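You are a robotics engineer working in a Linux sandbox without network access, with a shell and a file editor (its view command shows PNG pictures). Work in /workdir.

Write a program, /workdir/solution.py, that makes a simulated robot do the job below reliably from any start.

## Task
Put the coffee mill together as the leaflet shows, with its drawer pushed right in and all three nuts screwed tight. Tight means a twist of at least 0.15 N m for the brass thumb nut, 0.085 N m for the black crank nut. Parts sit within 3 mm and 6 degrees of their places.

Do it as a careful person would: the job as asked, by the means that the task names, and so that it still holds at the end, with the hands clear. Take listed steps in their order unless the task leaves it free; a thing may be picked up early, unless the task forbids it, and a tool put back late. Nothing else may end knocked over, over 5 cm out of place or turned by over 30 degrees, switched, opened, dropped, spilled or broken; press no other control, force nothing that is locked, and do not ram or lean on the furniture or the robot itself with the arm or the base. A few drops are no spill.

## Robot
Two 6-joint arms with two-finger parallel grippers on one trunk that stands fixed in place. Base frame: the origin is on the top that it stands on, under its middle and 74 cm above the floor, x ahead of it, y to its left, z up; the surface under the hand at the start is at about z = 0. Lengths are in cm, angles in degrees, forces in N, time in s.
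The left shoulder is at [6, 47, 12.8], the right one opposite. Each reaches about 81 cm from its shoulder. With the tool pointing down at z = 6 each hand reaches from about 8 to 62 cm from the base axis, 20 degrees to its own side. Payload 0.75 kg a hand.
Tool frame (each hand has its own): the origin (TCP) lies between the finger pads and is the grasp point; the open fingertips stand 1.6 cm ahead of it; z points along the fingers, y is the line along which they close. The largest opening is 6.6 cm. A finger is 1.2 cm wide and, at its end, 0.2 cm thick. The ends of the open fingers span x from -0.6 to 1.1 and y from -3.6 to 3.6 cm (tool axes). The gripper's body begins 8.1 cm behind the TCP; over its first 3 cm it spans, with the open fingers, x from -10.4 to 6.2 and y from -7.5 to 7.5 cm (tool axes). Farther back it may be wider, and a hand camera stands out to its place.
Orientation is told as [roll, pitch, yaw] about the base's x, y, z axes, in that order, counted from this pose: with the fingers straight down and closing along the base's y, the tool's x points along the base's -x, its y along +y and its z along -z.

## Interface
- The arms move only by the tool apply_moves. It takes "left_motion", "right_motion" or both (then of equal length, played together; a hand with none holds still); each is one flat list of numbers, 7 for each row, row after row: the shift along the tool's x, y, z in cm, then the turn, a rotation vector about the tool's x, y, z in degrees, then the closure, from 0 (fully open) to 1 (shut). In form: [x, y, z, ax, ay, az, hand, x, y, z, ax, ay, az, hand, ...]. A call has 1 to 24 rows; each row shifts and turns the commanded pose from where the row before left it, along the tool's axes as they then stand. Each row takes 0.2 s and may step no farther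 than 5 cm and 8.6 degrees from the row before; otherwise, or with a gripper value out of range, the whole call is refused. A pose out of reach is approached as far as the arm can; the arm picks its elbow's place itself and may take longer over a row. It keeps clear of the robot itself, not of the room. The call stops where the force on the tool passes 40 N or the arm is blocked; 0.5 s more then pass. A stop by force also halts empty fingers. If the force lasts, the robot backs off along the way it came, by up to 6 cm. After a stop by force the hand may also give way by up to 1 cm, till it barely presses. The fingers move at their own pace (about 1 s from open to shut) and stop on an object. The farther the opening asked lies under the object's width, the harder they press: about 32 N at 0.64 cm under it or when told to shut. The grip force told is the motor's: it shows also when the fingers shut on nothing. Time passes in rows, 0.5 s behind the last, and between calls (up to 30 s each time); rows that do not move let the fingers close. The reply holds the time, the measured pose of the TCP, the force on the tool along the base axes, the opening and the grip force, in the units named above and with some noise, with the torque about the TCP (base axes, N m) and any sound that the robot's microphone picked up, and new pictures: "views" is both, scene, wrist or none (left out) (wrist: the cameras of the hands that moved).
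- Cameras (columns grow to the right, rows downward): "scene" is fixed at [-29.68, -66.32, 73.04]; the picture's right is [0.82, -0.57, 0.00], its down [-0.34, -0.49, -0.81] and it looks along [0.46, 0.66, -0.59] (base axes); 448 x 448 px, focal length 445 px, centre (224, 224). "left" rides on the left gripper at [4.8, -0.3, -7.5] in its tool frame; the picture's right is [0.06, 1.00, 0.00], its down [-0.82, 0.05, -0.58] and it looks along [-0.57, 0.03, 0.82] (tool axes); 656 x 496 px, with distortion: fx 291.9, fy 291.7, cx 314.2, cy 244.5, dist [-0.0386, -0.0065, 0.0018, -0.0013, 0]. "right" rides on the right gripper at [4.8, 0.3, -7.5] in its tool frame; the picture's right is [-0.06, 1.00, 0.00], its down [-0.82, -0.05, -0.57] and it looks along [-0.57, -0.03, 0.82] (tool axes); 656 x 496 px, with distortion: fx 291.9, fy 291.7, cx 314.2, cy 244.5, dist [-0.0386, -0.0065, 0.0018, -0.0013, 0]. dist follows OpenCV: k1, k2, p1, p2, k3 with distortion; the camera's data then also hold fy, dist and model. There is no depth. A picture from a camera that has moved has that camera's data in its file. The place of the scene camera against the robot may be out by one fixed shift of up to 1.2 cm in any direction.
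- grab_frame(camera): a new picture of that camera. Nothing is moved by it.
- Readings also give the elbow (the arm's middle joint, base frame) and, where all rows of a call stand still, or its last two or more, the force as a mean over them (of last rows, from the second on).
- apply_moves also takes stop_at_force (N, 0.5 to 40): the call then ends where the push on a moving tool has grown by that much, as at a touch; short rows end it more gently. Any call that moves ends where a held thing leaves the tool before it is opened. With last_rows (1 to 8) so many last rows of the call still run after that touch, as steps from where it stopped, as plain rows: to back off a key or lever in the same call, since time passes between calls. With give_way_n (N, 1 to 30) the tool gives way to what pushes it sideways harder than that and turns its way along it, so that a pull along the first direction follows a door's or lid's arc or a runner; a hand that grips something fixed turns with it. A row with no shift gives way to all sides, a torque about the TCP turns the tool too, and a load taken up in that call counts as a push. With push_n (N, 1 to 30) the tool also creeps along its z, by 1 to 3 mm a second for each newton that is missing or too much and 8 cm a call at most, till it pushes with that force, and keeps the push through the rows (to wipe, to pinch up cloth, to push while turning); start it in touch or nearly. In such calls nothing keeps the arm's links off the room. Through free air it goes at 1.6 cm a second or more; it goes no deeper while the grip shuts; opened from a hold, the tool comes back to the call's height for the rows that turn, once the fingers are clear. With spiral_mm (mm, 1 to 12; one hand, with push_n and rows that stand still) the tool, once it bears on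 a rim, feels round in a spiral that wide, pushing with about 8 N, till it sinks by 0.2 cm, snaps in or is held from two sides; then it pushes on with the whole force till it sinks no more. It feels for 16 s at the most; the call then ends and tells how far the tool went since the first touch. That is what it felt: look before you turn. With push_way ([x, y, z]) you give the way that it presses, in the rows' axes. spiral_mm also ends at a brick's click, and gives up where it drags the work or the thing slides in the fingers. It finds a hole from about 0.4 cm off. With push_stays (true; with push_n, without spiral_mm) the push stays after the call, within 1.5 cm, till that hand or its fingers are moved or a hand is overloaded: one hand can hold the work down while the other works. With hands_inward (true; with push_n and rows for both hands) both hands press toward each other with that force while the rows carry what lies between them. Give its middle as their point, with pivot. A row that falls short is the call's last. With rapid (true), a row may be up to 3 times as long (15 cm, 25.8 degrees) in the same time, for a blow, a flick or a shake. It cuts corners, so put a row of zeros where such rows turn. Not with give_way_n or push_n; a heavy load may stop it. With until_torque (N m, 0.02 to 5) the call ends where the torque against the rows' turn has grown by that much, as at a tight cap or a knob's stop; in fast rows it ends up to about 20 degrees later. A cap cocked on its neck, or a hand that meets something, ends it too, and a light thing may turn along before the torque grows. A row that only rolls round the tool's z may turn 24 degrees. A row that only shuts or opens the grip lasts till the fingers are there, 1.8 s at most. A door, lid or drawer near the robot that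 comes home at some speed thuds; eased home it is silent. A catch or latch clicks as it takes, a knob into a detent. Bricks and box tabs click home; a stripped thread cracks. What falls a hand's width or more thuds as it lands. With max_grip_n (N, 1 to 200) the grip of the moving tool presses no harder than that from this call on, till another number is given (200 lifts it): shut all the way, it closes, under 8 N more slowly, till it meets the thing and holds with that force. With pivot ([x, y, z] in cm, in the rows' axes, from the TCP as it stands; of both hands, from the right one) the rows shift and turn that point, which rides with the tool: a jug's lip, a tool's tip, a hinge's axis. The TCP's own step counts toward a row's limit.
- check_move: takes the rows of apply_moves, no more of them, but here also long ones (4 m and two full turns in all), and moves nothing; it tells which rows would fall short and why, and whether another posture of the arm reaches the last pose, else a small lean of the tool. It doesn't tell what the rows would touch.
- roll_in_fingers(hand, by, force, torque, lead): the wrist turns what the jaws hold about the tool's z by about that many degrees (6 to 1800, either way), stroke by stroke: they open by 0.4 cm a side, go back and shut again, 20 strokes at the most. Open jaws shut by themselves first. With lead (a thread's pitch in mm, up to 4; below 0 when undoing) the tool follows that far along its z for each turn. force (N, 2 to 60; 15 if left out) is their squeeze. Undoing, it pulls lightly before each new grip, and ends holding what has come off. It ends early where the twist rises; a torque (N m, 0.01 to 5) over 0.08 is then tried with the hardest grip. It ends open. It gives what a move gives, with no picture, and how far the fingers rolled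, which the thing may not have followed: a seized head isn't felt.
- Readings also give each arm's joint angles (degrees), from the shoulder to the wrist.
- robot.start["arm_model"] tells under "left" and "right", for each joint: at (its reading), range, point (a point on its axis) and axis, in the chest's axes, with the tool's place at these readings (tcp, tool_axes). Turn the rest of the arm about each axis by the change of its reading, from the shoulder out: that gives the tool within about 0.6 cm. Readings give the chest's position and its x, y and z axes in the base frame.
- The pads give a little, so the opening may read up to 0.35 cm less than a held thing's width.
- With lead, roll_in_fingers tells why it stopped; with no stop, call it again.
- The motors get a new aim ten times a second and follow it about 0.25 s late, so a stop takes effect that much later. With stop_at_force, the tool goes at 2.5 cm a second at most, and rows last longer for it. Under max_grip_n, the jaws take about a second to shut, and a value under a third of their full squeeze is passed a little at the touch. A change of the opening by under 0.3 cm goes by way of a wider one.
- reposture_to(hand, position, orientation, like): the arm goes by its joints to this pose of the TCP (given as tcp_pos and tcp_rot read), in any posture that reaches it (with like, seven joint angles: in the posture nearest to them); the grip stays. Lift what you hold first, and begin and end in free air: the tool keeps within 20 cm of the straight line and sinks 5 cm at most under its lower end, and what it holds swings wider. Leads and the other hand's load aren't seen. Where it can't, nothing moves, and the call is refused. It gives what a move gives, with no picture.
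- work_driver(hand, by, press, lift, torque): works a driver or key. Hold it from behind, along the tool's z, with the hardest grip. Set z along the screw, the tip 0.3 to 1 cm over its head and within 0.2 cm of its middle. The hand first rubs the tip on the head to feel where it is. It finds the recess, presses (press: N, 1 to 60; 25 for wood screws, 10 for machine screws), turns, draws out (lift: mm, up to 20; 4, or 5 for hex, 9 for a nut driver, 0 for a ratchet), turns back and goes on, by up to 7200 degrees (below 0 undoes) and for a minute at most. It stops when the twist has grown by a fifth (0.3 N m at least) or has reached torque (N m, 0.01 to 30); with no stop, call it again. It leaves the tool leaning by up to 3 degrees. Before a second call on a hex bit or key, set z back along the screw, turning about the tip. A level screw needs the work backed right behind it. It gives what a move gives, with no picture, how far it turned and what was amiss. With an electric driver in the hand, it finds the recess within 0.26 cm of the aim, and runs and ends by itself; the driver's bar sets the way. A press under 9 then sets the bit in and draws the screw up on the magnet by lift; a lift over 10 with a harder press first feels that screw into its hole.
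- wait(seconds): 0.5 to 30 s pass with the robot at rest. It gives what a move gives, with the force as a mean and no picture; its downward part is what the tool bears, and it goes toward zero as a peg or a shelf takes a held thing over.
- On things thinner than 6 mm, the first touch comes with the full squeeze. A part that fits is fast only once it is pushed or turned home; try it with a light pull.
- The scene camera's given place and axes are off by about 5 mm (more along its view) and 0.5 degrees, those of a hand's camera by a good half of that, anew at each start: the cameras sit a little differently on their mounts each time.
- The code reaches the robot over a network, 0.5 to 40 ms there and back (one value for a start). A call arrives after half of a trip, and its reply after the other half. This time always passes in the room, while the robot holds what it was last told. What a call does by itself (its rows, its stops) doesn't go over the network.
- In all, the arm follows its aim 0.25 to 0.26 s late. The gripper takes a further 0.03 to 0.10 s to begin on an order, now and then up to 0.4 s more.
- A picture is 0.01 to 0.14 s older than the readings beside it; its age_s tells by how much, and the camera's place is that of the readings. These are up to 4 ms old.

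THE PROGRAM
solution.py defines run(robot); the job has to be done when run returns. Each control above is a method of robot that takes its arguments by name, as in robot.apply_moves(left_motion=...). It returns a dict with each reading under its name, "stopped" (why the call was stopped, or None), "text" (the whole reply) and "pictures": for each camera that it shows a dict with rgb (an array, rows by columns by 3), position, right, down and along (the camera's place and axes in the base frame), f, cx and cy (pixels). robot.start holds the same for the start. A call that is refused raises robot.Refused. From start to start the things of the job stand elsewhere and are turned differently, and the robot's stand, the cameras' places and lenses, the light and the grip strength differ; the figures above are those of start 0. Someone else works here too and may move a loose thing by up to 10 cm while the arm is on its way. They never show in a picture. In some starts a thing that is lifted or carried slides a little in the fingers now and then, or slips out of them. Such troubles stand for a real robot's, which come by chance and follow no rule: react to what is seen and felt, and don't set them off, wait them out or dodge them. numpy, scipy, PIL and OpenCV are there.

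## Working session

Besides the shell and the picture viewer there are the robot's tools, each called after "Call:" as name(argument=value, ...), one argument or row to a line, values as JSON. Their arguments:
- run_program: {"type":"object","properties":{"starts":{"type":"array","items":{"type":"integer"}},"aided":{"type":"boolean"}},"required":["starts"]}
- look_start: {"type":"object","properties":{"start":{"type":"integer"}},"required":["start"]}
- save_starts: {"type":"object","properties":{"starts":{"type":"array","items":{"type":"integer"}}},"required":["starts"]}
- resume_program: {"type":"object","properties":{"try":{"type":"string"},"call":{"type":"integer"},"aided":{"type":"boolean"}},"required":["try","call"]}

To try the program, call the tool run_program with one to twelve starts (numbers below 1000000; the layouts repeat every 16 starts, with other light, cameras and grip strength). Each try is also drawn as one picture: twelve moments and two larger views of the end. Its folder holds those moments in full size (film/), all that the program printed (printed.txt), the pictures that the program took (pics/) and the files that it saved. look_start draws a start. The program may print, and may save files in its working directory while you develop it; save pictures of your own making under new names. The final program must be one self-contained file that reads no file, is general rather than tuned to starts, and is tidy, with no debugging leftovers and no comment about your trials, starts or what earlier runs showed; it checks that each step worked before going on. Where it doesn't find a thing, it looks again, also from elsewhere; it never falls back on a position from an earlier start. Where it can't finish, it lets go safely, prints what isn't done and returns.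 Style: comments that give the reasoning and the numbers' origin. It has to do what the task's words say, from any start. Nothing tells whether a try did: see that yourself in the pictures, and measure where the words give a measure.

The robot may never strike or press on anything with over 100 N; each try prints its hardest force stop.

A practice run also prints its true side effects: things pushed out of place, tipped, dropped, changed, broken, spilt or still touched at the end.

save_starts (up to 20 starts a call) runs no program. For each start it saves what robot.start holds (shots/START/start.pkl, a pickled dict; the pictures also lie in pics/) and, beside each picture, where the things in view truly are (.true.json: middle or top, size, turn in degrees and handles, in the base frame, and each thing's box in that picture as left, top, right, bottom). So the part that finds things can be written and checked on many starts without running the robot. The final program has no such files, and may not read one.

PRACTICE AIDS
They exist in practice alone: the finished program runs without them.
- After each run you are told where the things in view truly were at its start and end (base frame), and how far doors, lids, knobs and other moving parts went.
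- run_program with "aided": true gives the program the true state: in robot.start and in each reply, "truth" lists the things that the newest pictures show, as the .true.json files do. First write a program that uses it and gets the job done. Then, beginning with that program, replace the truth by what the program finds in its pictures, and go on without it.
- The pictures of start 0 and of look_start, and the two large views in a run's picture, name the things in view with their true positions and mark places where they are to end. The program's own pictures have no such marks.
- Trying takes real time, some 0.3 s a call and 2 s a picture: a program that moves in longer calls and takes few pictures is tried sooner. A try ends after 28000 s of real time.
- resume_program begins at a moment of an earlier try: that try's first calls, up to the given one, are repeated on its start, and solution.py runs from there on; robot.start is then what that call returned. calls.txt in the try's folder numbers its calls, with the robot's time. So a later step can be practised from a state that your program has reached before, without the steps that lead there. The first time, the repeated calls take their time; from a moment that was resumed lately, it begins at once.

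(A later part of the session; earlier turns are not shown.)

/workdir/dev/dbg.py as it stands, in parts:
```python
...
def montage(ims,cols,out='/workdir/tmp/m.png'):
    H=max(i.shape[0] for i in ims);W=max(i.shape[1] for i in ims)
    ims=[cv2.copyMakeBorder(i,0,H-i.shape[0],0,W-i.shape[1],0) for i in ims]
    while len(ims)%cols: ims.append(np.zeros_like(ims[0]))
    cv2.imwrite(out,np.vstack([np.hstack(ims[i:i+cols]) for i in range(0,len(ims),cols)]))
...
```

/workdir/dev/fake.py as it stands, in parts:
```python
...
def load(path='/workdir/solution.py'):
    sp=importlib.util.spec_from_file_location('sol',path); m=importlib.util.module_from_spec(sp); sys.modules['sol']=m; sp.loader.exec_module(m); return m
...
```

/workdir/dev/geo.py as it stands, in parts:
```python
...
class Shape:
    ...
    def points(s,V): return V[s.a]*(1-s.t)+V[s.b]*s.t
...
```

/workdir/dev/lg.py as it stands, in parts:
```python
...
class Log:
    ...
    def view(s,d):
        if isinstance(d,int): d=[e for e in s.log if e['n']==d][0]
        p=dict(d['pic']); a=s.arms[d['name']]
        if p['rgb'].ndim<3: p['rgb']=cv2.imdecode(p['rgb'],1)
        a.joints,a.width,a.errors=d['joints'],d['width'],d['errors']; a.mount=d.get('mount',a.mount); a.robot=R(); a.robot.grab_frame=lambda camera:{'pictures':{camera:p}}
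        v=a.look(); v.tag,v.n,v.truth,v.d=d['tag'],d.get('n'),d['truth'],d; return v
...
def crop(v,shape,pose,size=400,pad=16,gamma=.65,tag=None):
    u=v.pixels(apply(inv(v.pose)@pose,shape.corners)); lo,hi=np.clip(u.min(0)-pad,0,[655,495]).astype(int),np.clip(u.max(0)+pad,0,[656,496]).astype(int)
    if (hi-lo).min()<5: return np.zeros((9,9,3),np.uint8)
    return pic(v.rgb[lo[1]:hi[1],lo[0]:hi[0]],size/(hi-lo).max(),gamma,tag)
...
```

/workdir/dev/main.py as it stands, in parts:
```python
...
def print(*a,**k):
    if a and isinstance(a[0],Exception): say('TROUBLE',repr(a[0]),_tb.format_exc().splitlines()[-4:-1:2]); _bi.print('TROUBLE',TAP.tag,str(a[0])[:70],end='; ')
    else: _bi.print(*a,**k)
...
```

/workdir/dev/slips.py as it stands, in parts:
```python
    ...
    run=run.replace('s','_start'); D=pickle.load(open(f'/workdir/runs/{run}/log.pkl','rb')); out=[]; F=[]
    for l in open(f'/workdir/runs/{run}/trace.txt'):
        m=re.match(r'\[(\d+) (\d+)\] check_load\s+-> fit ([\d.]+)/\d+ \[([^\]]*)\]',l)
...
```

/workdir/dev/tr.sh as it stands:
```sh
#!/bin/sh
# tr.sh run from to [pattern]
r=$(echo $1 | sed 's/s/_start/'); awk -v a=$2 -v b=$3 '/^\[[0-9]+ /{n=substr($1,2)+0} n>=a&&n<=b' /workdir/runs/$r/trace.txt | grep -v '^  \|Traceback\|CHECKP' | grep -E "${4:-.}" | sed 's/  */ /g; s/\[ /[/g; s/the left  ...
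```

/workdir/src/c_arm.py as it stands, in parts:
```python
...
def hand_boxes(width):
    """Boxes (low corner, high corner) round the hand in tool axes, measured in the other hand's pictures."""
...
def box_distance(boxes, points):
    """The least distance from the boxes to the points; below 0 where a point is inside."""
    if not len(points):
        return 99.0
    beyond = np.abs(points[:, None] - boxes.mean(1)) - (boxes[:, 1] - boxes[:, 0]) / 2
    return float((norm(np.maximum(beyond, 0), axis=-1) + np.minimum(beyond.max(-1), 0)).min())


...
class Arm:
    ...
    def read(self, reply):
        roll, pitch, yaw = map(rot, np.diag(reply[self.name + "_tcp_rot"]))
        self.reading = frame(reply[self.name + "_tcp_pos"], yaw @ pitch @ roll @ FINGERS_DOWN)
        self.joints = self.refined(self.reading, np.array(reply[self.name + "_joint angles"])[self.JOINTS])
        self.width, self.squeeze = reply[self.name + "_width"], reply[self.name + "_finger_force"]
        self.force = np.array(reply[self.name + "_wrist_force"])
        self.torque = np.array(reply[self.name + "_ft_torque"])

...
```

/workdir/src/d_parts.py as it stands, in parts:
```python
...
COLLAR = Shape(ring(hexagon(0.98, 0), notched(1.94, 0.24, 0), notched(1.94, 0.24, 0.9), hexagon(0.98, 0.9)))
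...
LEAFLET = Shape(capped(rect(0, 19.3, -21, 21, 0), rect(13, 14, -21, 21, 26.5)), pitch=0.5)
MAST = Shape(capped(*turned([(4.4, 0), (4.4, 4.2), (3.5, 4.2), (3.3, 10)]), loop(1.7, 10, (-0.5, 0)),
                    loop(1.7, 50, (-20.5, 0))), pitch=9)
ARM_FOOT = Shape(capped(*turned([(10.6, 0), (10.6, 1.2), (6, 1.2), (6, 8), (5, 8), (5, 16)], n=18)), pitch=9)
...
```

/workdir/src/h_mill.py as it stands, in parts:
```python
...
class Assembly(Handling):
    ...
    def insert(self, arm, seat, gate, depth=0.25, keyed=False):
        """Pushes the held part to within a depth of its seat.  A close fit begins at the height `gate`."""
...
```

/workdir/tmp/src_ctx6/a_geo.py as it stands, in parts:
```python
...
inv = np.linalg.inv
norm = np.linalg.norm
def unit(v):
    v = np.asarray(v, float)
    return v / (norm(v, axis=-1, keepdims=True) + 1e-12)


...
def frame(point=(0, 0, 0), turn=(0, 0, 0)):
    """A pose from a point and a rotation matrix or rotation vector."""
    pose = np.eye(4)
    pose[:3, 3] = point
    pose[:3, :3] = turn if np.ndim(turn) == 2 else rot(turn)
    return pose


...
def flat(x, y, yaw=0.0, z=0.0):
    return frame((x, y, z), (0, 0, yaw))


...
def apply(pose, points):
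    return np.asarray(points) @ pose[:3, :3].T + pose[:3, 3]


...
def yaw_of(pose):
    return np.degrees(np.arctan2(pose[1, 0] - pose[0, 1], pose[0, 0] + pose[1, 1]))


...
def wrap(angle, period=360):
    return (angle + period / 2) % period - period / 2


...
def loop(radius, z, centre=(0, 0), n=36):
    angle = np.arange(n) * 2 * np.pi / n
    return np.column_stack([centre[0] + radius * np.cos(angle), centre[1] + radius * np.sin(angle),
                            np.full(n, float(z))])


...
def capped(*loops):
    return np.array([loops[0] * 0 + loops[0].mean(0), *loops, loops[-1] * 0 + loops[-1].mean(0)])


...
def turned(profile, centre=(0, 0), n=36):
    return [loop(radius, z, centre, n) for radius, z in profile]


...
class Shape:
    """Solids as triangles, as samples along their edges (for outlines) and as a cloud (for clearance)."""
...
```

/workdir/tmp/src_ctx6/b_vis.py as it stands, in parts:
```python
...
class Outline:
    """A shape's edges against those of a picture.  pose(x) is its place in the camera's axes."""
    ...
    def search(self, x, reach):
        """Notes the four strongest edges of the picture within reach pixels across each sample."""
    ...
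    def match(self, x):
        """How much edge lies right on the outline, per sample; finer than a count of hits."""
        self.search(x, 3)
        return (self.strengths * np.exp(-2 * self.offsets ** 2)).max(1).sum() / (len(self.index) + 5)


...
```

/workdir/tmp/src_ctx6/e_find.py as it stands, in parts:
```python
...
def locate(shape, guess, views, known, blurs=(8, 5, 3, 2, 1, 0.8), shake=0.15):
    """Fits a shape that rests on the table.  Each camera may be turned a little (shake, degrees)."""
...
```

```bash
cd /workdir; cat > dev/t27.py <<'E'
import sys,re; sys.path.insert(0,'/workdir/dev')
from lg import *
P=pickle.load(open('/workdir/runs/023_start10/probe.pkl','rb'))
for z,yaw,lean,az,t,poses in P:
    m=re.search(r'fall short: row ([\d, ]+) \(row (\d+): (.*?); short by ([\d.]+) cm',t)
    if lean==0:
        if m:
            k=int(m[2]); p=poses[k]; r=norm(p[:2,3])+float(m[4])
            q=frame(unit([*poses[4][:2,3],0])*float(m[4]))@p
            print(z,yaw,az,'r %.1f'%r,m[3][:40],k,'mine %.1f'%box_distance(hand_boxes(6.6),apply(inv(q),MAST.cloud)))
        else: print(z,yaw,az,t[:40])
E
python dev/t27.py | awk '{printf "%s | ", $0; if (NR%2==0) print ""}' | sed "s/the arm would meet the robot's body/B/g"
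```

```text
3 -90 -90 r 8.4 B 15 mine 0.5 | 3 -90 -45 r 12.1 joint 6 at its end (1 is at the shoulder 12 mine 2.2 | 
3 -90 0 r 34.0 the arm would meet the other arm 2 mine 24.7 | 3 -45 -90 r 9.5 B 14 mine 0.4 | 
3 -45 -45 r 7.8 B 16 mine 0.6 | 3 -45 0 r 34.2 the arm would meet the other arm 2 mine 26.4 | 
3 0 -90 r 10.4 B 13 mine 0.9 | 3 0 -45 r 9.1 B 15 mine 0.2 | 
3 0 0 r 34.2 the arm would meet the other arm 2 mine 26.7 | 3 45 -90 r 9.5 B 14 mine 0.5 | 
3 45 -45 r 10.1 B 14 mine 0.6 | 3 45 0 r 34.2 the arm would meet the other arm 2 mine 25.5 | 
3 90 -90 r 13.6 B 10 mine 1.3 | 3 90 -45 r 9.3 B 15 mine 0.3 | 
3 90 0 r 34.0 the arm would meet the other arm 2 mine 24.6 | 3 135 -90 r 9.4 B 14 mine -0.2 | 
3 135 -45 r 12.2 B 12 mine 1.2 | 3 135 0 r 34.1 the arm would meet the other arm 2 mine 25.0 | 
3 180 -90 r 10.5 B 13 mine 1.0 | 3 180 -45 r 9.0 B 15 mine 0.1 | 
3 180 0 r 34.1 the arm would meet the other arm 2 mine 24.8 | 8 -90 -90 r 6.8 B 17 mine -0.3 | 
8 -90 -45 r 12.2 joint 6 at its end (1 is at the shoulder 12 mine 3.1 | 8 -90 0 r 31.9 the arm would meet the other arm 2 mine 23.8 | 
8 -45 -90 r 7.2 B 17 mine -0.0 | 8 -45 -45 r 6.0 B 18 mine 0.6 | 
8 -45 0 r 32.0 the arm would meet the other arm 2 mine 25.8 | 8 0 -90 r 9.5 B 14 mine 0.4 | 
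8 0 -45 r 6.5 B 17 mine -0.4 | 8 0 0 r 32.0 the arm would meet the other arm 2 mine 26.4 | 
8 45 -90 r 8.8 B 15 mine 0.1 | 8 45 -45 r 8.0 B 16 mine -0.4 | 
8 45 0 r 32.0 the arm would meet the other arm 2 mine 24.3 | 8 90 -90 r 12.6 B 11 mine 1.1 | 
8 90 -45 r 6.9 B 17 mine -0.1 | 8 90 0 r 31.9 the arm would meet the other arm 2 mine 23.6 | 
8 135 -90 r 10.1 B 14 mine -0.4 | 8 135 -45 r 10.7 B 13 mine 1.4 | 
8 135 0 r 31.9 the arm would meet the other arm 2 mine 23.8 | 8 180 -90 r 9.6 B 14 mine 0.5 | 
8 180 -45 r 6.4 B 17 mine -0.4 | 8 180 0 r 31.9 the arm would meet the other arm 2 mine 23.8 | 
14 -90 -90 r 4.8 B 19 mine 0.2 | 14 -90 -45 r 12.2 joint 6 at its end (1 is at the shoulder 12 mine 6.1 | 
14 -90 0 r 29.2 the arm would meet the other arm 2 mine 23.2 | 14 -45 -90 r 7.1 B 17 mine 1.7 | 
14 -45 -45 r 1.7 B 22 mine 0.1 | 14 -45 0 r 29.0 the arm would meet the other arm 2 mine 25.0 | 
14 0 -90 r 7.9 B 16 mine 0.4 | 14 0 -45 r 4.1 B 20 mine 1.4 | 
14 0 0 r 29.0 the arm would meet the other arm 2 mine 25.4 | 14 45 -90 r 8.6 B 15 mine 1.0 | 
14 45 -45 r 6.1 B 18 mine 0.9 | 14 45 0 r 29.0 the arm would meet the other arm 2 mine 23.3 | 
14 90 -90 r 5.0 B 19 mine 0.4 | 14 90 -45 r 5.9 B 18 mine 0.6 | 
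14 90 0 r 29.2 the arm would meet the other arm 2 mine 22.9 | 14 135 -90 r 11.4 B 12 mine 1.0 | 
14 135 -45 r 8.3 B 16 mine 2.1 | 14 135 0 r 29.0 the arm would meet the other arm 2 mine 22.8 | 
14 180 -90 r 7.9 B 16 mine 0.4 | 14 180 -45 r 6.3 B 18 mine 0.7 | 
14 180 0 r 29.0 the arm would meet the other arm 2 mine 23.1 | 20 -90 -90 r 4.8 B 19 mine 0.3 | 
20 -90 -45 r 12.6 joint 6 at its end (1 is at the shoulder 11 mine 8.9 | 20 -90 0 r 23.4 the arm would meet the other arm 3 mine 18.0 | 
20 -45 -90 r 5.4 B 18 mine 2.6 | 20 -45 -45 r 1.0 B 23 mine 1.0 | 
20 -45 0 r 23.2 the arm would meet the other arm 3 mine 18.3 | 20 0 -90 r 3.2 B 21 mine 1.5 | 
20 0 -45 r 2.5 B 21 mine 3.1 | 20 0 0 r 23.2 the arm would meet the other arm 3 mine 20.9 | 
20 45 -90 r 7.5 B 16 mine 2.2 | 20 45 -45 r 4.1 B 20 mine 1.5 | 
20 45 0 r 23.2 the arm would meet the other arm 3 mine 18.3 | 20 90 -90 r 4.7 B 19 mine 0.2 | 
20 90 -45 r 4.4 B 19 mine 1.9 | 20 90 0 r 29.7 the arm would meet the other arm 2 mine 25.3 | 
20 135 -90 r 11.1 B 13 mine 2.7 | 20 135 -45 r 1.0 B 23 mine 1.0 | 
20 135 0 r 31.8 the arm would meet the other arm 2 mine 27.1 | 20 180 -90 r 4.4 B 19 mine 0.3 | 
20 180 -45 r 5.9 B 18 mine 2.4 | 20 180 0 r 33.2 the arm would meet the other arm 2 mine 28.6 | 
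28 -90 -90 r 3.5 B 20 mine 2.7 | 28 -90 -45 r 12.7 joint 6 at its end (1 is at the shoulder 11 mine 12.1 | 
28 -90 0 r 27.6 the arm would meet the other arm 2 mine 27.8 | 28 -45 -90 every row is in reach | 
28 -45 -45 every row is in reach | 28 -45 0 r 30.2 the arm would meet the other arm 2 mine 31.0 | 
28 0 -90 every row is in reach | 28 0 -45 every row is in reach | 
28 0 0 r 30.2 the arm would meet the other arm 2 mine 31.4 | 28 45 -90 r 3.5 B 20 mine 2.6 | 
28 45 -45 every row is in reach | 28 45 0 r 26.9 the arm would meet the other arm 2 mine 27.5 | 
28 90 -90 r 3.4 B 20 mine 2.7 | 28 90 -45 r 1.4 B 22 mine 3.3 | 
28 90 0 r 29.8 the arm would meet the other arm 2 mine 29.2 | 28 135 -90 r 9.0 B 15 mine 4.0 | 
28 135 -45 every row is in reach | 28 135 0 r 31.5 the arm would meet the other arm 2 mine 30.5 | 
28 180 -90 r 4.2 B 20 mine 2.2 | 28 180 -45 r 4.2 B 20 mine 4.5 | 
28 180 0 r 32.7 the arm would meet the other arm 2 mine 31.7 | 
```

```bash
cd /workdir; cat > dev/t27.py <<'E'
import sys,re; sys.path.insert(0,'/workdir/dev')
from lg import *
from scipy.optimize import least_squares
P=pickle.load(open('/workdir/runs/023_start10/probe.pkl','rb')); Q=[]
for z,yaw,lean,az,t,poses in P:
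    m=re.search(r'fall short: row ([\d, ]+) \(row (\d+): (.*?); short by ([\d.]+) cm',t)
    if m and 'body' in m[3] and int(m[2])>4 and float(m[4])<1.2:
        k=int(m[2]); q=frame(unit([*poses[4][:2,3],0])*float(m[4]))@poses[k]; Q.append((z,yaw,lean,az,q))
print(len(Q))
B=hand_boxes(6.6)
def bd(points):
    beyond=np.abs(points[:,None]-B.mean(1))-(B[:,1]-B[:,0])/2
    return norm(np.maximum(beyond,0),axis=-1)+np.minimum(beyond.max(-1),0)
zs=np.arange(0,56,.5)
def res(x,info=False):
    cx=np.interp(zs,[0,10,25,40,55],[0,x[0],x[1],x[2],x[3]]); r=np.interp(zs,[0,4.2,4.5,10,14,25,55],[x[4],x[4],x[5],x[5],x[6],x[7],x[8]])
    out=[]
    for z,yaw,lean,az,q in Q:
        d=bd(apply(inv(q),np.column_stack([cx,0*zs,zs])))-r[:,None]; i=np.unravel_index(d.argmin(),d.shape); out.append((d.min(),zs[i[0]],i[1]))
    return out if info else np.array(out)[:,0]
f=least_squares(res,[-.5,-7,-13,-20,4.4,3.4,3,3,3],loss='soft_l1',f_scale=.5); print(f.x,np.std(res(f.x)))
I=np.array(res(f.x,True))
for b in np.unique(I[:,2]): s=I[I[:,2]==b]; print(b,len(s),'mean %.2f sd %.2f max %.2f'%(s[:,0].mean(),s[:,0].std(),s[:,0].max()),'z',s[:,1].min(),s[:,1].max())
for q,i in zip(Q,I):
    if abs(i[0])>1: print(q[:4],i.round(1))
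E
python dev/t27.py
```

```text
145
[ -0.71  -5.1  -10.35 -13.86   4.56   2.45   1.87   1.58   0.94] 0.513996513506758
0.0 3 mean 0.08 sd 0.02 max 0.11 z 4.0 18.5
2.0 6 mean 0.25 sd 0.24 max 0.60 z 3.5 27.5
3.0 38 mean -0.15 sd 0.31 max 0.74 z 4.0 30.0
4.0 4 mean 0.29 sd 0.37 max 0.88 z 2.0 18.5
6.0 2 mean 0.28 sd 0.03 max 0.31 z 3.5 3.5
7.0 15 mean -0.14 sd 0.26 max 0.26 z 4.0 30.0
8.0 23 mean 0.16 sd 0.32 max 0.59 z 11.0 34.0
9.0 20 mean -0.43 sd 0.68 max 0.46 z 10.0 35.0
10.0 25 mean 0.37 sd 0.35 max 1.33 z 10.5 37.0
11.0 9 mean -0.70 sd 0.66 max 0.17 z 24.0 46.0
(3, 135, 24, -45) [ 1.3 10.5 10. ]
(8, -90, 0, -90) [-1.2 16.   9. ]
(8, -90, 24, -90) [-1.2 18.   9. ]
(8, -45, -24, -90) [-1.7 28.  11. ]
(8, 135, 24, -90) [-1.7 28.  11. ]
(14, -45, 0, -45) [-1.6 22.5  9. ]
(14, -45, -24, -90) [-1. 34. 11.]
(14, -45, -24, -45) [-2.1 20.   9. ]
(20, 0, -24, -45) [-1.2 25.   9. ]
(28, 135, 0, -90) [ 1.1 37.  10. ]
```

```bash
cd /workdir; python - <<'E'
import pickle,glob,collections,re
for f in sorted(glob.glob('runs/02[12]_*/log.pkl')):
    D=pickle.load(open(f,'rb')); c=[]
    for n,name,tag,k,o in D['calls']:
        if name=='apply_moves' and 'out of reach' in o['text']:
            m=re.search(r'\(row \d+: (.*?)\)\n',o['text']+'\n'); c.append((n,tag,m[1][-75:] if m else '?'))
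    print(f[5:16],len(c),c[:3])
E
python dev/ins.py 021s0 021s2 021s7 022s1 022s3 022s4 022s5 022s6 022s8 022s9 022s10 | cut -c1-200; cat dev/ins.py
```

```text
021_start0/ 0 []
021_start1/ 0 []
021_start2/ 0 []
021_start3/ 0 []
021_start5/ 0 []
021_start7/ 0 []
022_start1/ 0 []
022_start10 84 [(458, 'first thumb nut', "the arm would meet the robot's body; short by 0.9 cm and 0.0 degrees"), (461, 'first thumb nut', "the arm would meet the robot's body; short by 1.2 cm and 1.0 degrees"), (462, 'first thumb nut', "the arm would meet the robot's body; short by 0.9 cm and 0.0 degrees")]
022_start3/ 16 [(426, 'first thumb nut', "the arm would meet the robot's body; short by 0.2 cm and 4.0 degrees"), (427, 'first thumb nut', "the arm would meet the robot's body; short by 1.5 cm and 0.0 degrees"), (429, 'first thumb nut', "the arm would meet the robot's body; short by 1.1 cm and 5.0 degrees")]
022_start4/ 0 []
022_start5/ 2 [(374, 'first thumb nut', "the arm would meet the robot's body; short by 1.2 cm and 3.0 degrees"), (376, 'first thumb nut', "the arm would meet the robot's body; short by 2.3 cm and 7.0 degrees")]
022_start6/ 0 []
022_start8/ 0 []
022_start9/ 1 [(84, 'drawer', "arm can't take that pose from this posture; short by 0.0 cm and 4.0 degrees")]
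== spindle
021s0 |T(4,-2) p0.66(-10,-11)t1 p0.01(-5,-21)t1
021s2 |T(-0,-2) p-0.12(4,-5)t0
021s7 |T(-3,1) p-0.21(-1,-10)t1
022s1 |T(-5,4) p-0.08(5,-8)t1
022s3 |T(-1,3) p-0.18(1,-4)t0
022s5 |F(4,-3) p-0.12(3,-15)t0
022s6 |T(-5,4) p-0.09(4,-18)t0
022s8 |T(-2,1) p-0.13(4,-9)t0
022s10 |T(0,7) p-0.21(0,2)t1
== ring burr
021s0 |T(-2,-3) p1.35(1,-3)t1 S0.51(-1,5)t1
021s2 |T(0,1) p0.49(0,-3)t1
021s7 |T(6,-2) p0.35(5,-10)t1
022s1 |T(-6,-2) p1.15(0,-4)t6 S0.75(2,9)t15
022s3 |T(2,1) p0.37(-7,4)t4
022s5 |T(1,3) p0.40(-1,1)t0
022s6 |T(0,6) p0.54(-1,2)t0
022s8 |T(9,2) p0.69(-3,6)t3
022s10 |T(-4,-3) p0.41(-8,-2)t1
== hopper
021s0 |T(1,0) p0.10(3,-1)t0
021s2 |T(1,-1) p0.09(6,-2)t0
021s7 |T(-1,-0) p0.08(-2,-2)t0
022s1 |T(-4,-3) p0.96(2,-1)t1 p0.06(7,0)t0
022s3 |T(-1,3) p0.09(4,3)t0
022s5 |T(-3,-1) p0.10(10,-7)t0
022s6 |F(2,-0) p0.10(1,-2)t0
022s8 |F(0,-5) p2.30(-5,-4)t0 S1.70(-38,36)t2 p1.70(-40,43)t2 S0.41(-134,93)t6 p0.26(-128,74)t6 |F(0,-5) p0.12(10,-8)t1
022s10 |T(-5,-3) p0.07(-3,0)t0
== thumb nut
021s0 |T(8,-1) p0.77(-1,-5)t0
021s0 |T(-3,1) p0.85(3,-7)t0
021s2 |T(-4,-3) p0.85(-3,3)t0
021s2 |T(2,-1) p0.81(1,-7)t0
021s7 |T(-5,1) p0.79(-8,3)t0
021s7 |T(-6,-1) p0.80(-8,-1)t0
022s1 |T(1,3) p0.84(-4,0)t0
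022s1 |T(-2,-5) p0.80(0,-6)t0
022s6 |T(-4,-2) p0.85(0,-4)t0
022s6 |T(-5,-5) p0.79(2,-7)t0
022s8 |T(2,3) p0.87(1,-6)t0
022s8 |T(3,-5) p0.83(8,-6)t0
== bush
021s0 |T(4,3) p0.78(0,5)t3 p0.78(-1,4)t3 S-0.02(4,-4)t0
021s2 |T(-5,-4) p0.01(1,-2)t2
021s7 |T(-0,-1) p0.38(-6,7)t2 p-0.04(-4,8)t0
022s1 |T(3,-6) p0.06(4,3)t1
022s6 |T(-3,1) p0.69(-3,-2)t2 p0.70(-3,-2)t2 S-0.13(5,12)t0
022s8 |T(4,2) p0.84(4,13)t0 p0.84(4,12)t0 S0.07(3,-15)t1
== cover
021s0 |T(9,3) p0.08(5,6)t0
021s2 |T(-1,-3) p0.13(-2,-1)t0
021s7 |T(-1,-7) p0.10(-3,5)t0
022s1 |T(2,-7) p0.13(-4,-5)t0
022s6 |F(1,2) p0.10(1,-5)t0
022s8 |T(1,4) p0.04(-6,5)t0
== collar
021s0 |T(-2,7) p1.54(0,6)t1 p1.54(1,7)t2 T-0.20(-5,3)t1
021s2 |T(-3,-1) p1.62(-10,4)t1 p1.62(-11,1)t1 T-0.11(-25,-9)t1
021s7 |T(-1,0) p1.66(-2,6)t4 p1.53(1,12)t6 T-0.20(-13,12)t1
022s1 |F(2,-4) p1.68(8,17)t1 p1.68(6,9)t1 T1.66(-5,15)t1 T0.45(14,23)t3 p-0.21(14,23)t3
022s6 |T(-1,1) p-0.19(1,8)t1
022s8 |T(4,2) p1.55(-5,2)t1 p1.55(-5,2)t1 T-0.21(-23,-7)t0
== crank
021s0 |T(2,8) p0.83(-4,5)t2 T0.01(-15,1)t2
021s2 |T(3,-3) p0.93(6,0)t1 T0.91(2,9)t1 T0.91(-3,-4)t0 T0.92(-2,1)t0 S0.23(-4,16)t1
021s7 |T(3,-1) p1.00(3,5)t0 T0.04(-7,2)t0
022s1 |T(-3,-3) p1.00(-2,1)t0 T0.99(-17,2)t1 T0.97(-6,-12)t2 T0.83(-17,-7)t3 S0.58(2,31)t12 S0.13(20,66)t11 |T(-0,-1) p0.98(-3,-4)t1 T0.98(-43,-26)t1 T0.00(-13,-16)t2
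022s6 |T(1,-3) p0.05(-2,-6)t1
022s8 |F(3,4) p1.00(5,5)t0 T0.98(-20,12)t1 T0.78(3,12)t6 T-0.08(-8,5)t3
== crank nut
021s0 |T(5,2) p0.94(6,3)t2 S0.46(22,-12)t2
021s2 |T(1,3) p0.71(-2,11)t0
021s7 |F(-3,1) p0.93(1,-1)t0 S0.39(-4,0)t0
022s1 |T(1,-3) p0.74(2,4)t6
022s6 |T(-1,-3) p1.08(3,3)t6 S0.71(-1,-25)t1
022s8 |T(-2,-1) p0.73(-3,-3)t0
== unfinished
022s3 |F(0,6) p1.26(0,15)t2 S0.80(-8,28)t14
022s4 |T(0,7) p1.04(6,-19)t3 S0.56(21,-65)t11 p0.56(22,-65)t11 S0.21(-1,-16)t8
"""ins.py runs: insertion attempts per part"""
import sys,re,numpy as np,collections
out=collections.defaultdict(list)
for run in sys.argv[1:]:
    seq=[]; goal=None; g=None
    for l in open('/workdir/runs/%s/trace.txt'%run.replace('s','_start')):
        m=re.search(r'glide\s+-> (\w+) \([^)]*\) \[([^\]]*)\] F \[([^\]]*)\]',l)
        if m: g=(m[1][0],np.array(m[2].split(),float))
        m=re.search(r'line_up\s+-> \(([^y]*)y',l)
        if m: goal=np.array(m[1].split(),float); new=True
        m=re.search(r'press\s+-> None (\{[^}]*\}) \(([^y]*)y.*?(?:TRUE \[[^\]]*\] y\S+ t(\d+) z(\S+))?(?: \[|$)',l)
        if m and goal is not None:
            p=np.array(m[2].split(),float)-goal; t=re.search(r'TRUE \[[^\]]*\] y\S+ t(\d+) z(\S+)',l)
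            if new: seq.append('|%s(%.0f,%.0f)'%(g[0],*(100*g[1][:2]))); new=False
            k=m[1]; k='S' if 'spiral' in k else 'T' if 'turn' in k else 'p'
            seq.append('%s%.2f(%.0f,%.0f)t%s'%(k,p[2],100*p[0],100*p[1],t[1] if t else '?'))
        m=re.search(r'DONE (\D*?)(?: None| -?\d| fit| cpu)',l)
        if m:
            if seq: out[m[1].replace('first ','').replace('second ','')].append(run+' '+' '.join(seq))
            seq=[]; goal=None
    if seq: out['unfinished'].append(run+' '+' '.join(seq[:14]))
for k,v in out.items(): print('==',k); print('\n'.join(v))
```

```bash
cd /workdir; for r in 021s0 021s2 021s7 022s1 022s6 022s8; do dev/tr.sh $r 1 2000 'spot .* collar' | cut -c1-120; done
cat > dev/t28.py <<'E'
import sys,re; sys.path.insert(0,'/workdir/dev')
from lg import *
ims=[]
for run in '021s0 021s2 021s7 022s1 022s6 022s8'.split():
    run=run.replace('s','_start'); L=Log(run)
    for l in open(f'/workdir/runs/{run}/trace.txt'):
        m=re.match(r'\[(\d+) \d+\] spot \w+ collar -> \S+ \(([^y]*)y(\S+) .*TRUE .* y(\S+) t',l)
        if not m: continue
        v=L.view(int(m[1])); p=frame(np.array(m[2].split(),float),(0,0,float(m[3]))); out=[]
        for yaw in (0,30):
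            f=locate(COLLAR,p@flat(0,0,yaw),[v],[],(3,2,1,.8))
            def hole(x): return inv(v.pose)@f.pose
            o=Outline(v,COLLAR,f.outlines[0].pose,keep=lambda q:norm(q[:,:2],axis=1)<1)
            out.append('%5.1f s%.2f hole %.2f/%d'%(wrap(yaw_of(f.pose)-float(m[4]),60),f.score,o.match(f.x),len(o.index)))
        print(run,m[1],' | '.join(out)); ims.append(crop(v,COLLAR,p,300,4,.45))
montage(ims,4)
E
python dev/t28.py
```

```text
[688 842] spot right collar -> 0.22 (19.03 -30.95 -0.22 y15.3 t0.0) 0.74 TRUE [18.8, -30.9] y-74 t0 z0.0
[691 844] spot right collar -> 0.02 (19.01 -30.94 -0.16 y15.5 t0.0) 0.70 TRUE [18.8, -30.9] y-74 t0 z0.0
[719 868] spot right collar -> 0.19 (24.05 -31.43 -0.11 y25.9 t0.0) 0.87 TRUE [23.4, -31.6] y-65 t0 z0.0
[723 871] spot right collar -> 0.04 (24.09 -31.44 -0.07 y25.9 t0.0) 0.84 TRUE [23.4, -31.6] y-65 t0 z0.0
[658 822] spot right collar -> 0.13 (19.95 -30.51 -0.19 y14.8 t0.0) 0.81 TRUE [19.5, -30.8] y-76 t0 z0.0
[662 825] spot right collar -> 0.03 (19.93 -30.48 -0.15 y14.7 t0.0) 0.72 TRUE [19.5, -30.8] y-76 t0 z0.0
[693 840] spot right collar -> 0.19 (20.49 -26.27 -0.02 y27.5 t0.0) 0.83 TRUE [20.5, -26.7] y-92 t0 z0.0
[697 843] spot right collar -> 0.03 (20.50 -26.24 -0.01 y27.5 t0.0) 0.80 TRUE [20.5, -26.7] y-92 t0 z0.0
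[726 850] spot right collar -> 0.16 (22.94 -29.85 -0.21 y20.8 t0.0) 0.88 TRUE [23.8, -29.6] y-99 t0 z0.0
[730 854] spot right collar -> 0.01 (22.94 -29.84 -0.18 y20.8 t0.0) 0.80 TRUE [23.8, -29.6] y-99 t0 z0.0
[760 986] spot right collar -> 0.21 (23.76 -32.86 -0.05 y31.1 t0.0) 0.76 TRUE [23.7, -33.0] y-58 t0 z0.0
[764 989] spot right collar -> 0.03 (23.74 -32.84 -0.03 y31.3 t0.0) 0.76 TRUE [23.7, -33.0] y-58 t0 z0.0
021_start0 688  29.3 s0.75 hole 0.21/47 |  -0.7 s0.79 hole 0.46/50
021_start0 691  29.5 s0.71 hole 0.12/52 |  -0.5 s0.76 hole 0.32/50
021_start2 719 -29.1 s0.88 hole 0.24/48 |   0.9 s0.92 hole 0.46/48
021_start2 723 -29.1 s0.84 hole 0.15/51 |   0.9 s0.92 hole 0.40/54
021_start7 658 -29.1 s0.81 hole 0.17/51 |   0.9 s0.87 hole 0.46/49
021_start7 662 -29.3 s0.72 hole 0.13/53 |   0.7 s0.76 hole 0.35/53
022_start1 693  -0.6 s0.82 hole 0.39/48 |  29.5 s0.78 hole 0.18/48
022_start1 697  -0.5 s0.80 hole 0.38/53 |  29.5 s0.73 hole 0.17/51
022_start6 726  -0.3 s0.88 hole 0.42/48 |  29.8 s0.80 hole 0.16/48
022_start6 730  -0.1 s0.81 hole 0.37/51 |  29.8 s0.74 hole 0.15/50
022_start8 760  29.2 s0.76 hole 0.21/47 |  -0.7 s0.83 hole 0.32/46
022_start8 764  29.3 s0.76 hole 0.17/49 |  -0.7 s0.85 hole 0.38/54
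```

View /workdir/tmp/m.png

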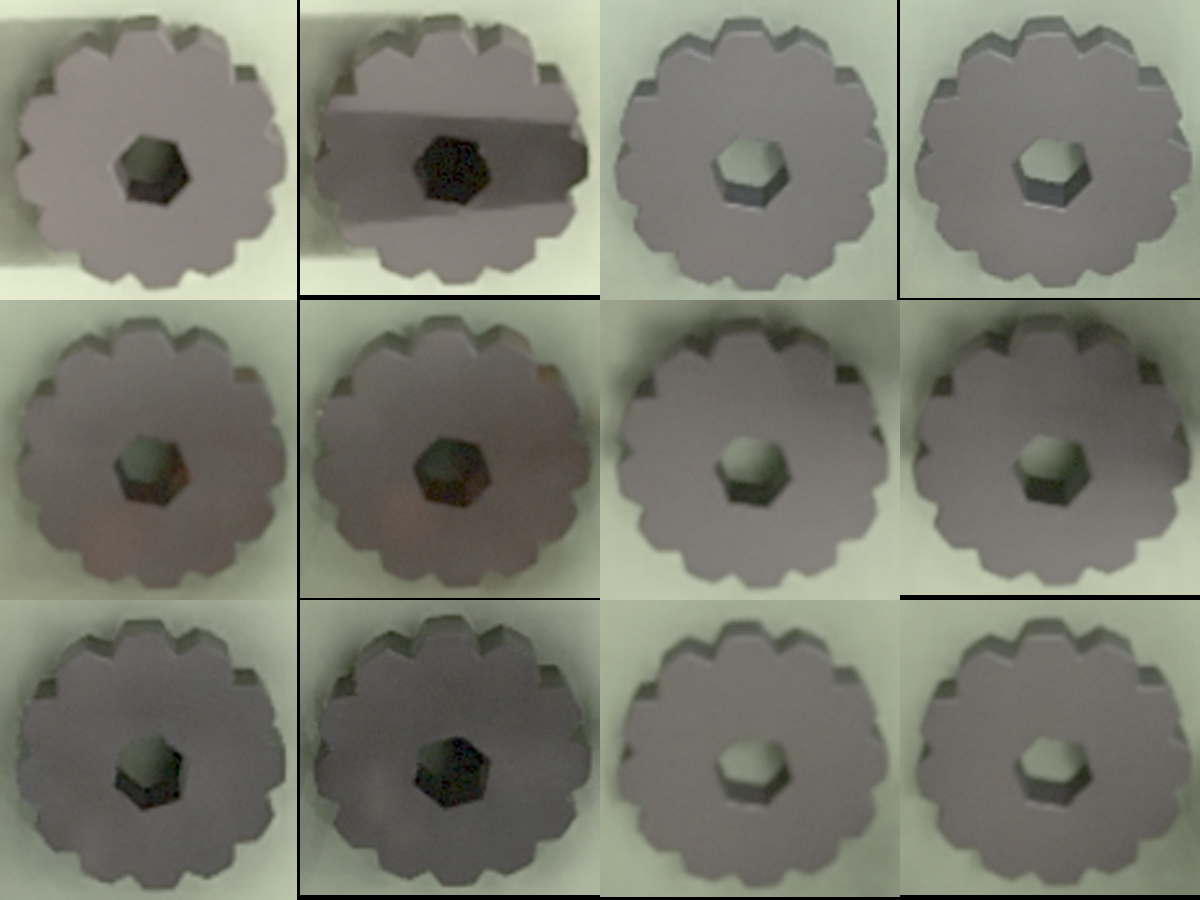

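```bash
cd /workdir; cat dev/slips.py; ls runs; grep -l "left the\|slip" runs/*/trace.txt; grep -h "STOP" runs/0[12]*/trace.txt | grep -i "left the\|slip\|held" | cut -c1-150; for f in runs/0[12]*/trace.txt; do grep -H "has left the fingers" $f | cut -c1-120 | head -3; done
```

```text
"""slips.py runs: grasp changes between looks, and lost loads"""
import sys,pickle,re,numpy as np
np.set_printoptions(precision=2,suppress=True,linewidth=200)
for run in sys.argv[1:]:
    run=run.replace('s','_start'); D=pickle.load(open(f'/workdir/runs/{run}/log.pkl','rb')); out=[]; F=[]
    for l in open(f'/workdir/runs/{run}/trace.txt'):
        m=re.match(r'\[(\d+) (\d+)\] check_load\s+-> fit ([\d.]+)/\d+ \[([^\]]*)\]',l)
        if m:
            x=np.array(m[4].split(),float); tag=[c[2] for c in D['calls'] if c[0]==int(m[1])][0]
            if np.abs(x[:3]).max()>.2 or np.abs(x[3:5]).max()>2.5 or float(m[3])<.55: out.append('%s %s %s %s'%(m[1],tag[:7],m[3],x[[0,2,4]]))
    for n,name,tag,k,o in D['calls']:
        for h in('left','right'):
            if o.get(h+'_finger_force',0)>15: F.append(o[h+'_finger_force'])
            if 'left the tool' in (o.get('stopped') or '') and h+'_motion' in k: out.append('LOST %d %s z%.0f rows %d %s'%(n,tag[:7],o[h+'_tcp_pos'][2],len(k[h+'_motion'])//7,[l for l in o['text'].splitlines() if 'sound' in l or 'hear' in l]))
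    print(run,'grip %.0f'%np.median(F),' | '.join(out))
002_start1
003_start0
004_start0
004_start2
005_start2
006_start0
006_start2
007_start3
008_start3
009_start0
009_start10
009_start13
009_start2
009_start3
009_start5
009_start7
009_start8
010_start2
010_start8
011_start8
012_start8
013_start0
013_start1
013_start2
013_start4
014_start0
015_start0
016_start0
017_start0
017_start1
017_start4
018_start0
018_start1
018_start6
019_start0
019_start2
019_start3
019_start7
020_start0
020_start2
020_start3
020_start7
021_start0
021_start1
021_start2
021_start3
021_start5
021_start7
022_start1
022_start10
022_start3
022_start4
022_start5
022_start6
022_start8
022_start9
023_start10
runs/018_start1/trace.txt
runs/020_start7/trace.txt
runs/021_start0/trace.txt
runs/021_start7/trace.txt
runs/022_start6/trace.txt
runs/022_start8/trace.txt
[148 174] STOP stopped in row 3 (left hand): it sank and bears again, or is held from two sides; the commanded pose is now the measured one
[155 189] STOP stopped in row 3 (left hand): it sank and bears again, or is held from two sides; the commanded pose is now the measured one
[160 199] STOP stopped in row 3 (left hand): it sank and bears again, or is held from two sides; the commanded pose is now the measured one
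[181 254] STOP stopped in row 3 (left hand): it sank and bears again, or is held from two sides; the commanded pose is now the measured one
[111 131] STOP stopped in row 4 (left hand): it sank and bears again, or is held from two sides; the commanded pose is now the measured one
[232 317] STOP stopped in row 4 (left hand): it sank and bears again, or is held from two sides; the commanded pose is now the measured one
[404 544] STOP stopped in row 7 (right hand): it sank and bears again, or is held from two sides; the commanded pose is now the measured one
[127 163] STOP stopped in row 4 (left hand): the held thing left the tool; the commanded pose is now the measured one
[132 151] STOP stopped in row 10 (left hand): the held thing left the tool; the commanded pose is now the measured one
[264 271] STOP stopped in row 1 (left hand): the held thing left the tool; the commanded pose is now the measured one
[317 331] STOP stopped in row 10 (left hand): it sank and bears again, or is held from two sides; the commanded pose is now the measured one
[631 783] STOP stopped in row 7 (right hand): it sank and bears again, or is held from two sides; the commanded pose is now the measured one
[780 960] STOP stopped in row 8 (right hand): it sank and bears again, or is held from two sides; the commanded pose is now the measured one
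[147 166] STOP stopped in row 9 (left hand): it sank and bears again, or is held from two sides; the commanded pose is now the measured one
[212 286] STOP stopped in row 5 (left hand): it sank and bears again, or is held from two sides; the commanded pose is now the measured one
[243 332] STOP stopped in row 10 (right hand): it sank and bears again, or is held from two sides; the commanded pose is now the measured one
[407 514] STOP stopped in row 10 (right hand): it sank and bears again, or is held from two sides; the commanded pose is now the measured one
[109 127] STOP stopped in row 11 (left hand): the held thing left the tool; the commanded pose is now the measured one
[221 252] STOP stopped in row 9 (left hand): the held thing left the tool; the commanded pose is now the measured one
[254 287] STOP stopped in row 12 (left hand): the held thing left the tool; the commanded pose is now the measured one
[750 941] STOP stopped in row 8 (right hand): it sank and bears again, or is held from two sides; the commanded pose is now the measured one
[396 406] STOP stopped in row 9 (left hand): it sank and bears again, or is held from two sides; the commanded pose is now the measured one
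[362 387] STOP stopped in row 10 (right hand): it sank and bears again, or is held from two sides; the commanded pose is now the measured one
[104 129] STOP stopped in row 4 (left hand): the held thing left the tool; the commanded pose is now the measured one
[663 788] STOP stopped in row 7 (right hand): it sank and bears again, or is held from two sides; the commanded pose is now the measured one
[402 463] STOP stopped in row 12 (left hand): it sank and bears again, or is held from two sides; the commanded pose is now the measured one
[549 682] STOP stopped in row 2 (left hand): the held thing left the tool; the commanded pose is now the measured one
[693 919] STOP stopped in row 8 (right hand): it sank and bears again, or is held from two sides; the commanded pose is now the measured one
runs/018_start1/trace.txt:    raise Trouble(f"the {thing.name} has left the fingers")
runs/018_start1/trace.txt:<run_path>.Trouble: the ring burr has left the fingers
runs/022_start6/trace.txt:[105 129] TROUBLE Trouble('the drawer has left the fingers') ['    ~~~~~~~~~~~~~~~^^^^^', '   
```

```bash
cd /workdir; for r in $(ls runs | grep '^01[3-9]\|^02[0-2]'); do [ -f runs/$r/log.pkl ] && python dev/slips.py ${r/_start/s} 2>/dev/null| cut -c1-330; done
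```

```text
013_start0 grip nan 
013_start1 grip nan 
013_start2 grip nan 
013_start4 grip nan 
014_start0 grip 32 154 ring bu 0.68 [ 0.04 -0.01 -4.45]
015_start0 grip 30 143 exp 0.70 [ 0.07 -0.03 -3.82] | 176 exp 0.74 [-0.07 -0.1   2.98]
016_start0 grip 32 
017_start0 grip 32 182 hopper 0.75 [-0.02  0.47 -0.15]
017_start1 grip nan 
017_start4 grip 25 
018_start0 grip 32 
018_start1 grip 27 LOST 127 ring bu z6 rows 4 []
018_start6 grip 33 91 spindle 0.73 [ 0.03  0.25 -1.02] | 538 crank n 0.74 [ 0.03 -0.16 -9.87] | 542 crank n 0.75 [ 0.03 -0.28 -3.35]
020_start0 grip 32 
020_start2 grip 33 156 drawer 0.74 [ 0.01 -0.03 -4.18] | 181 drawer 0.70 [-0.08 -0.02 -3.48]
020_start3 grip 33 
020_start7 grip 21 216 drawer 0.73 [0.01 0.4  3.77] | LOST 132 drawer z18 rows 22 []
021_start0 grip 32 140 drawer 0.70 [ 0.4  -0.1  -0.37] | 263 ring bu 0.33 [  0.44   0.64 -10.41] | LOST 264 ring bu z5 rows 1 []
021_start1 grip 27 
021_start2 grip 33 
021_start3 grip 33 
021_start5 grip 23 
021_start7 grip 21 738 crank n 0.75 [ -0.    -0.25 -10.37] | LOST 109 drawer z14 rows 16 [] | LOST 221 ring bu z15 rows 19 [] | LOST 254 ring bu z18 rows 19 ['heard: thud']
022_start1 grip 27 151 drawer 0.76 [ 0.14  0.28 -2.66]
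022_start10 grip 29 
022_start3 grip 33 
022_start4 grip 20 
022_start5 grip 23 
022_start6 grip 33 160 drawer 0.72 [0.02 0.11 4.47] | 802 crank n 0.77 [  0.02  -0.19 -11.51] | LOST 104 drawer z7 rows 4 []
022_start8 grip 24 405 hopper 0.75 [ 0.12 -1.    0.52] | 407 hopper 0.72 [-0.17 -0.15 -8.99] | 409 hopper 0.76 [ -0.23  -0.12 -10.72] | 842 crank n 0.80 [-0.03 -0.04 -7.82] | LOST 549 first t z13 rows 2 []
022_start9 grip 26 
```

```bash
cd /workdir; cp -r src tmp/src_ctx7; python - <<'E'
import re
def sub(f,a,b,n=1):
    s=open(f).read(); assert s.count(a)>=1,(f,a); assert n!=1 or s.count(a)==1,(f,a,s.count(a)); open(f,'w').write(s.replace(a,b))
sub('src/d_parts.py','''MAST = Shape(capped(*turned([(4.4, 0), (4.4, 4.2), (3.5, 4.2), (3.3, 10)]), loop(1.7, 10, (-0.5, 0)),
                    loop(1.7, 50, (-20.5, 0))), pitch=9)''','''MAST = Shape(capped(*turned([(4.8, 0), (4.8, 4.2), (3.4, 4.2), (3.3, 10)]), loop(2.7, 12, (-1.2, 0)),
                    loop(2.4, 50, (-13.5, 0))), pitch=9)  # with the margin that check_move shows the robot to keep''')
E
cat >> dev/t27.py <<'E'
d=np.array([box_distance(B,apply(inv(q[4]),MAST.cloud)) for q in Q]); print(np.percentile(d,[0,10,50,75,90,95,100]).round(2))
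print([(q[:4],round(x,1)) for q,x in zip(Q,d) if x>.25])
E
python dev/t27.py | tail -2
```

```text
[-1.84 -0.88 -0.45 -0.18  0.18  0.31  0.63]
[((3, -45, 0, -90), np.float64(0.4)), ((3, -45, 24, -45), np.float64(0.6)), ((3, 0, 24, -90), np.float64(0.6)), ((3, 45, 0, -90), np.float64(0.5)), ((3, 45, -24, -45), np.float64(0.5)), ((3, 90, 0, -90), np.float64(0.3)), ((3, 135, 24, -45), np.float64(0.4)), ((3, 180, -24, -90), np.float64(0.5)), ((8, -45, 24, -45), np.float64(0.3))]
```

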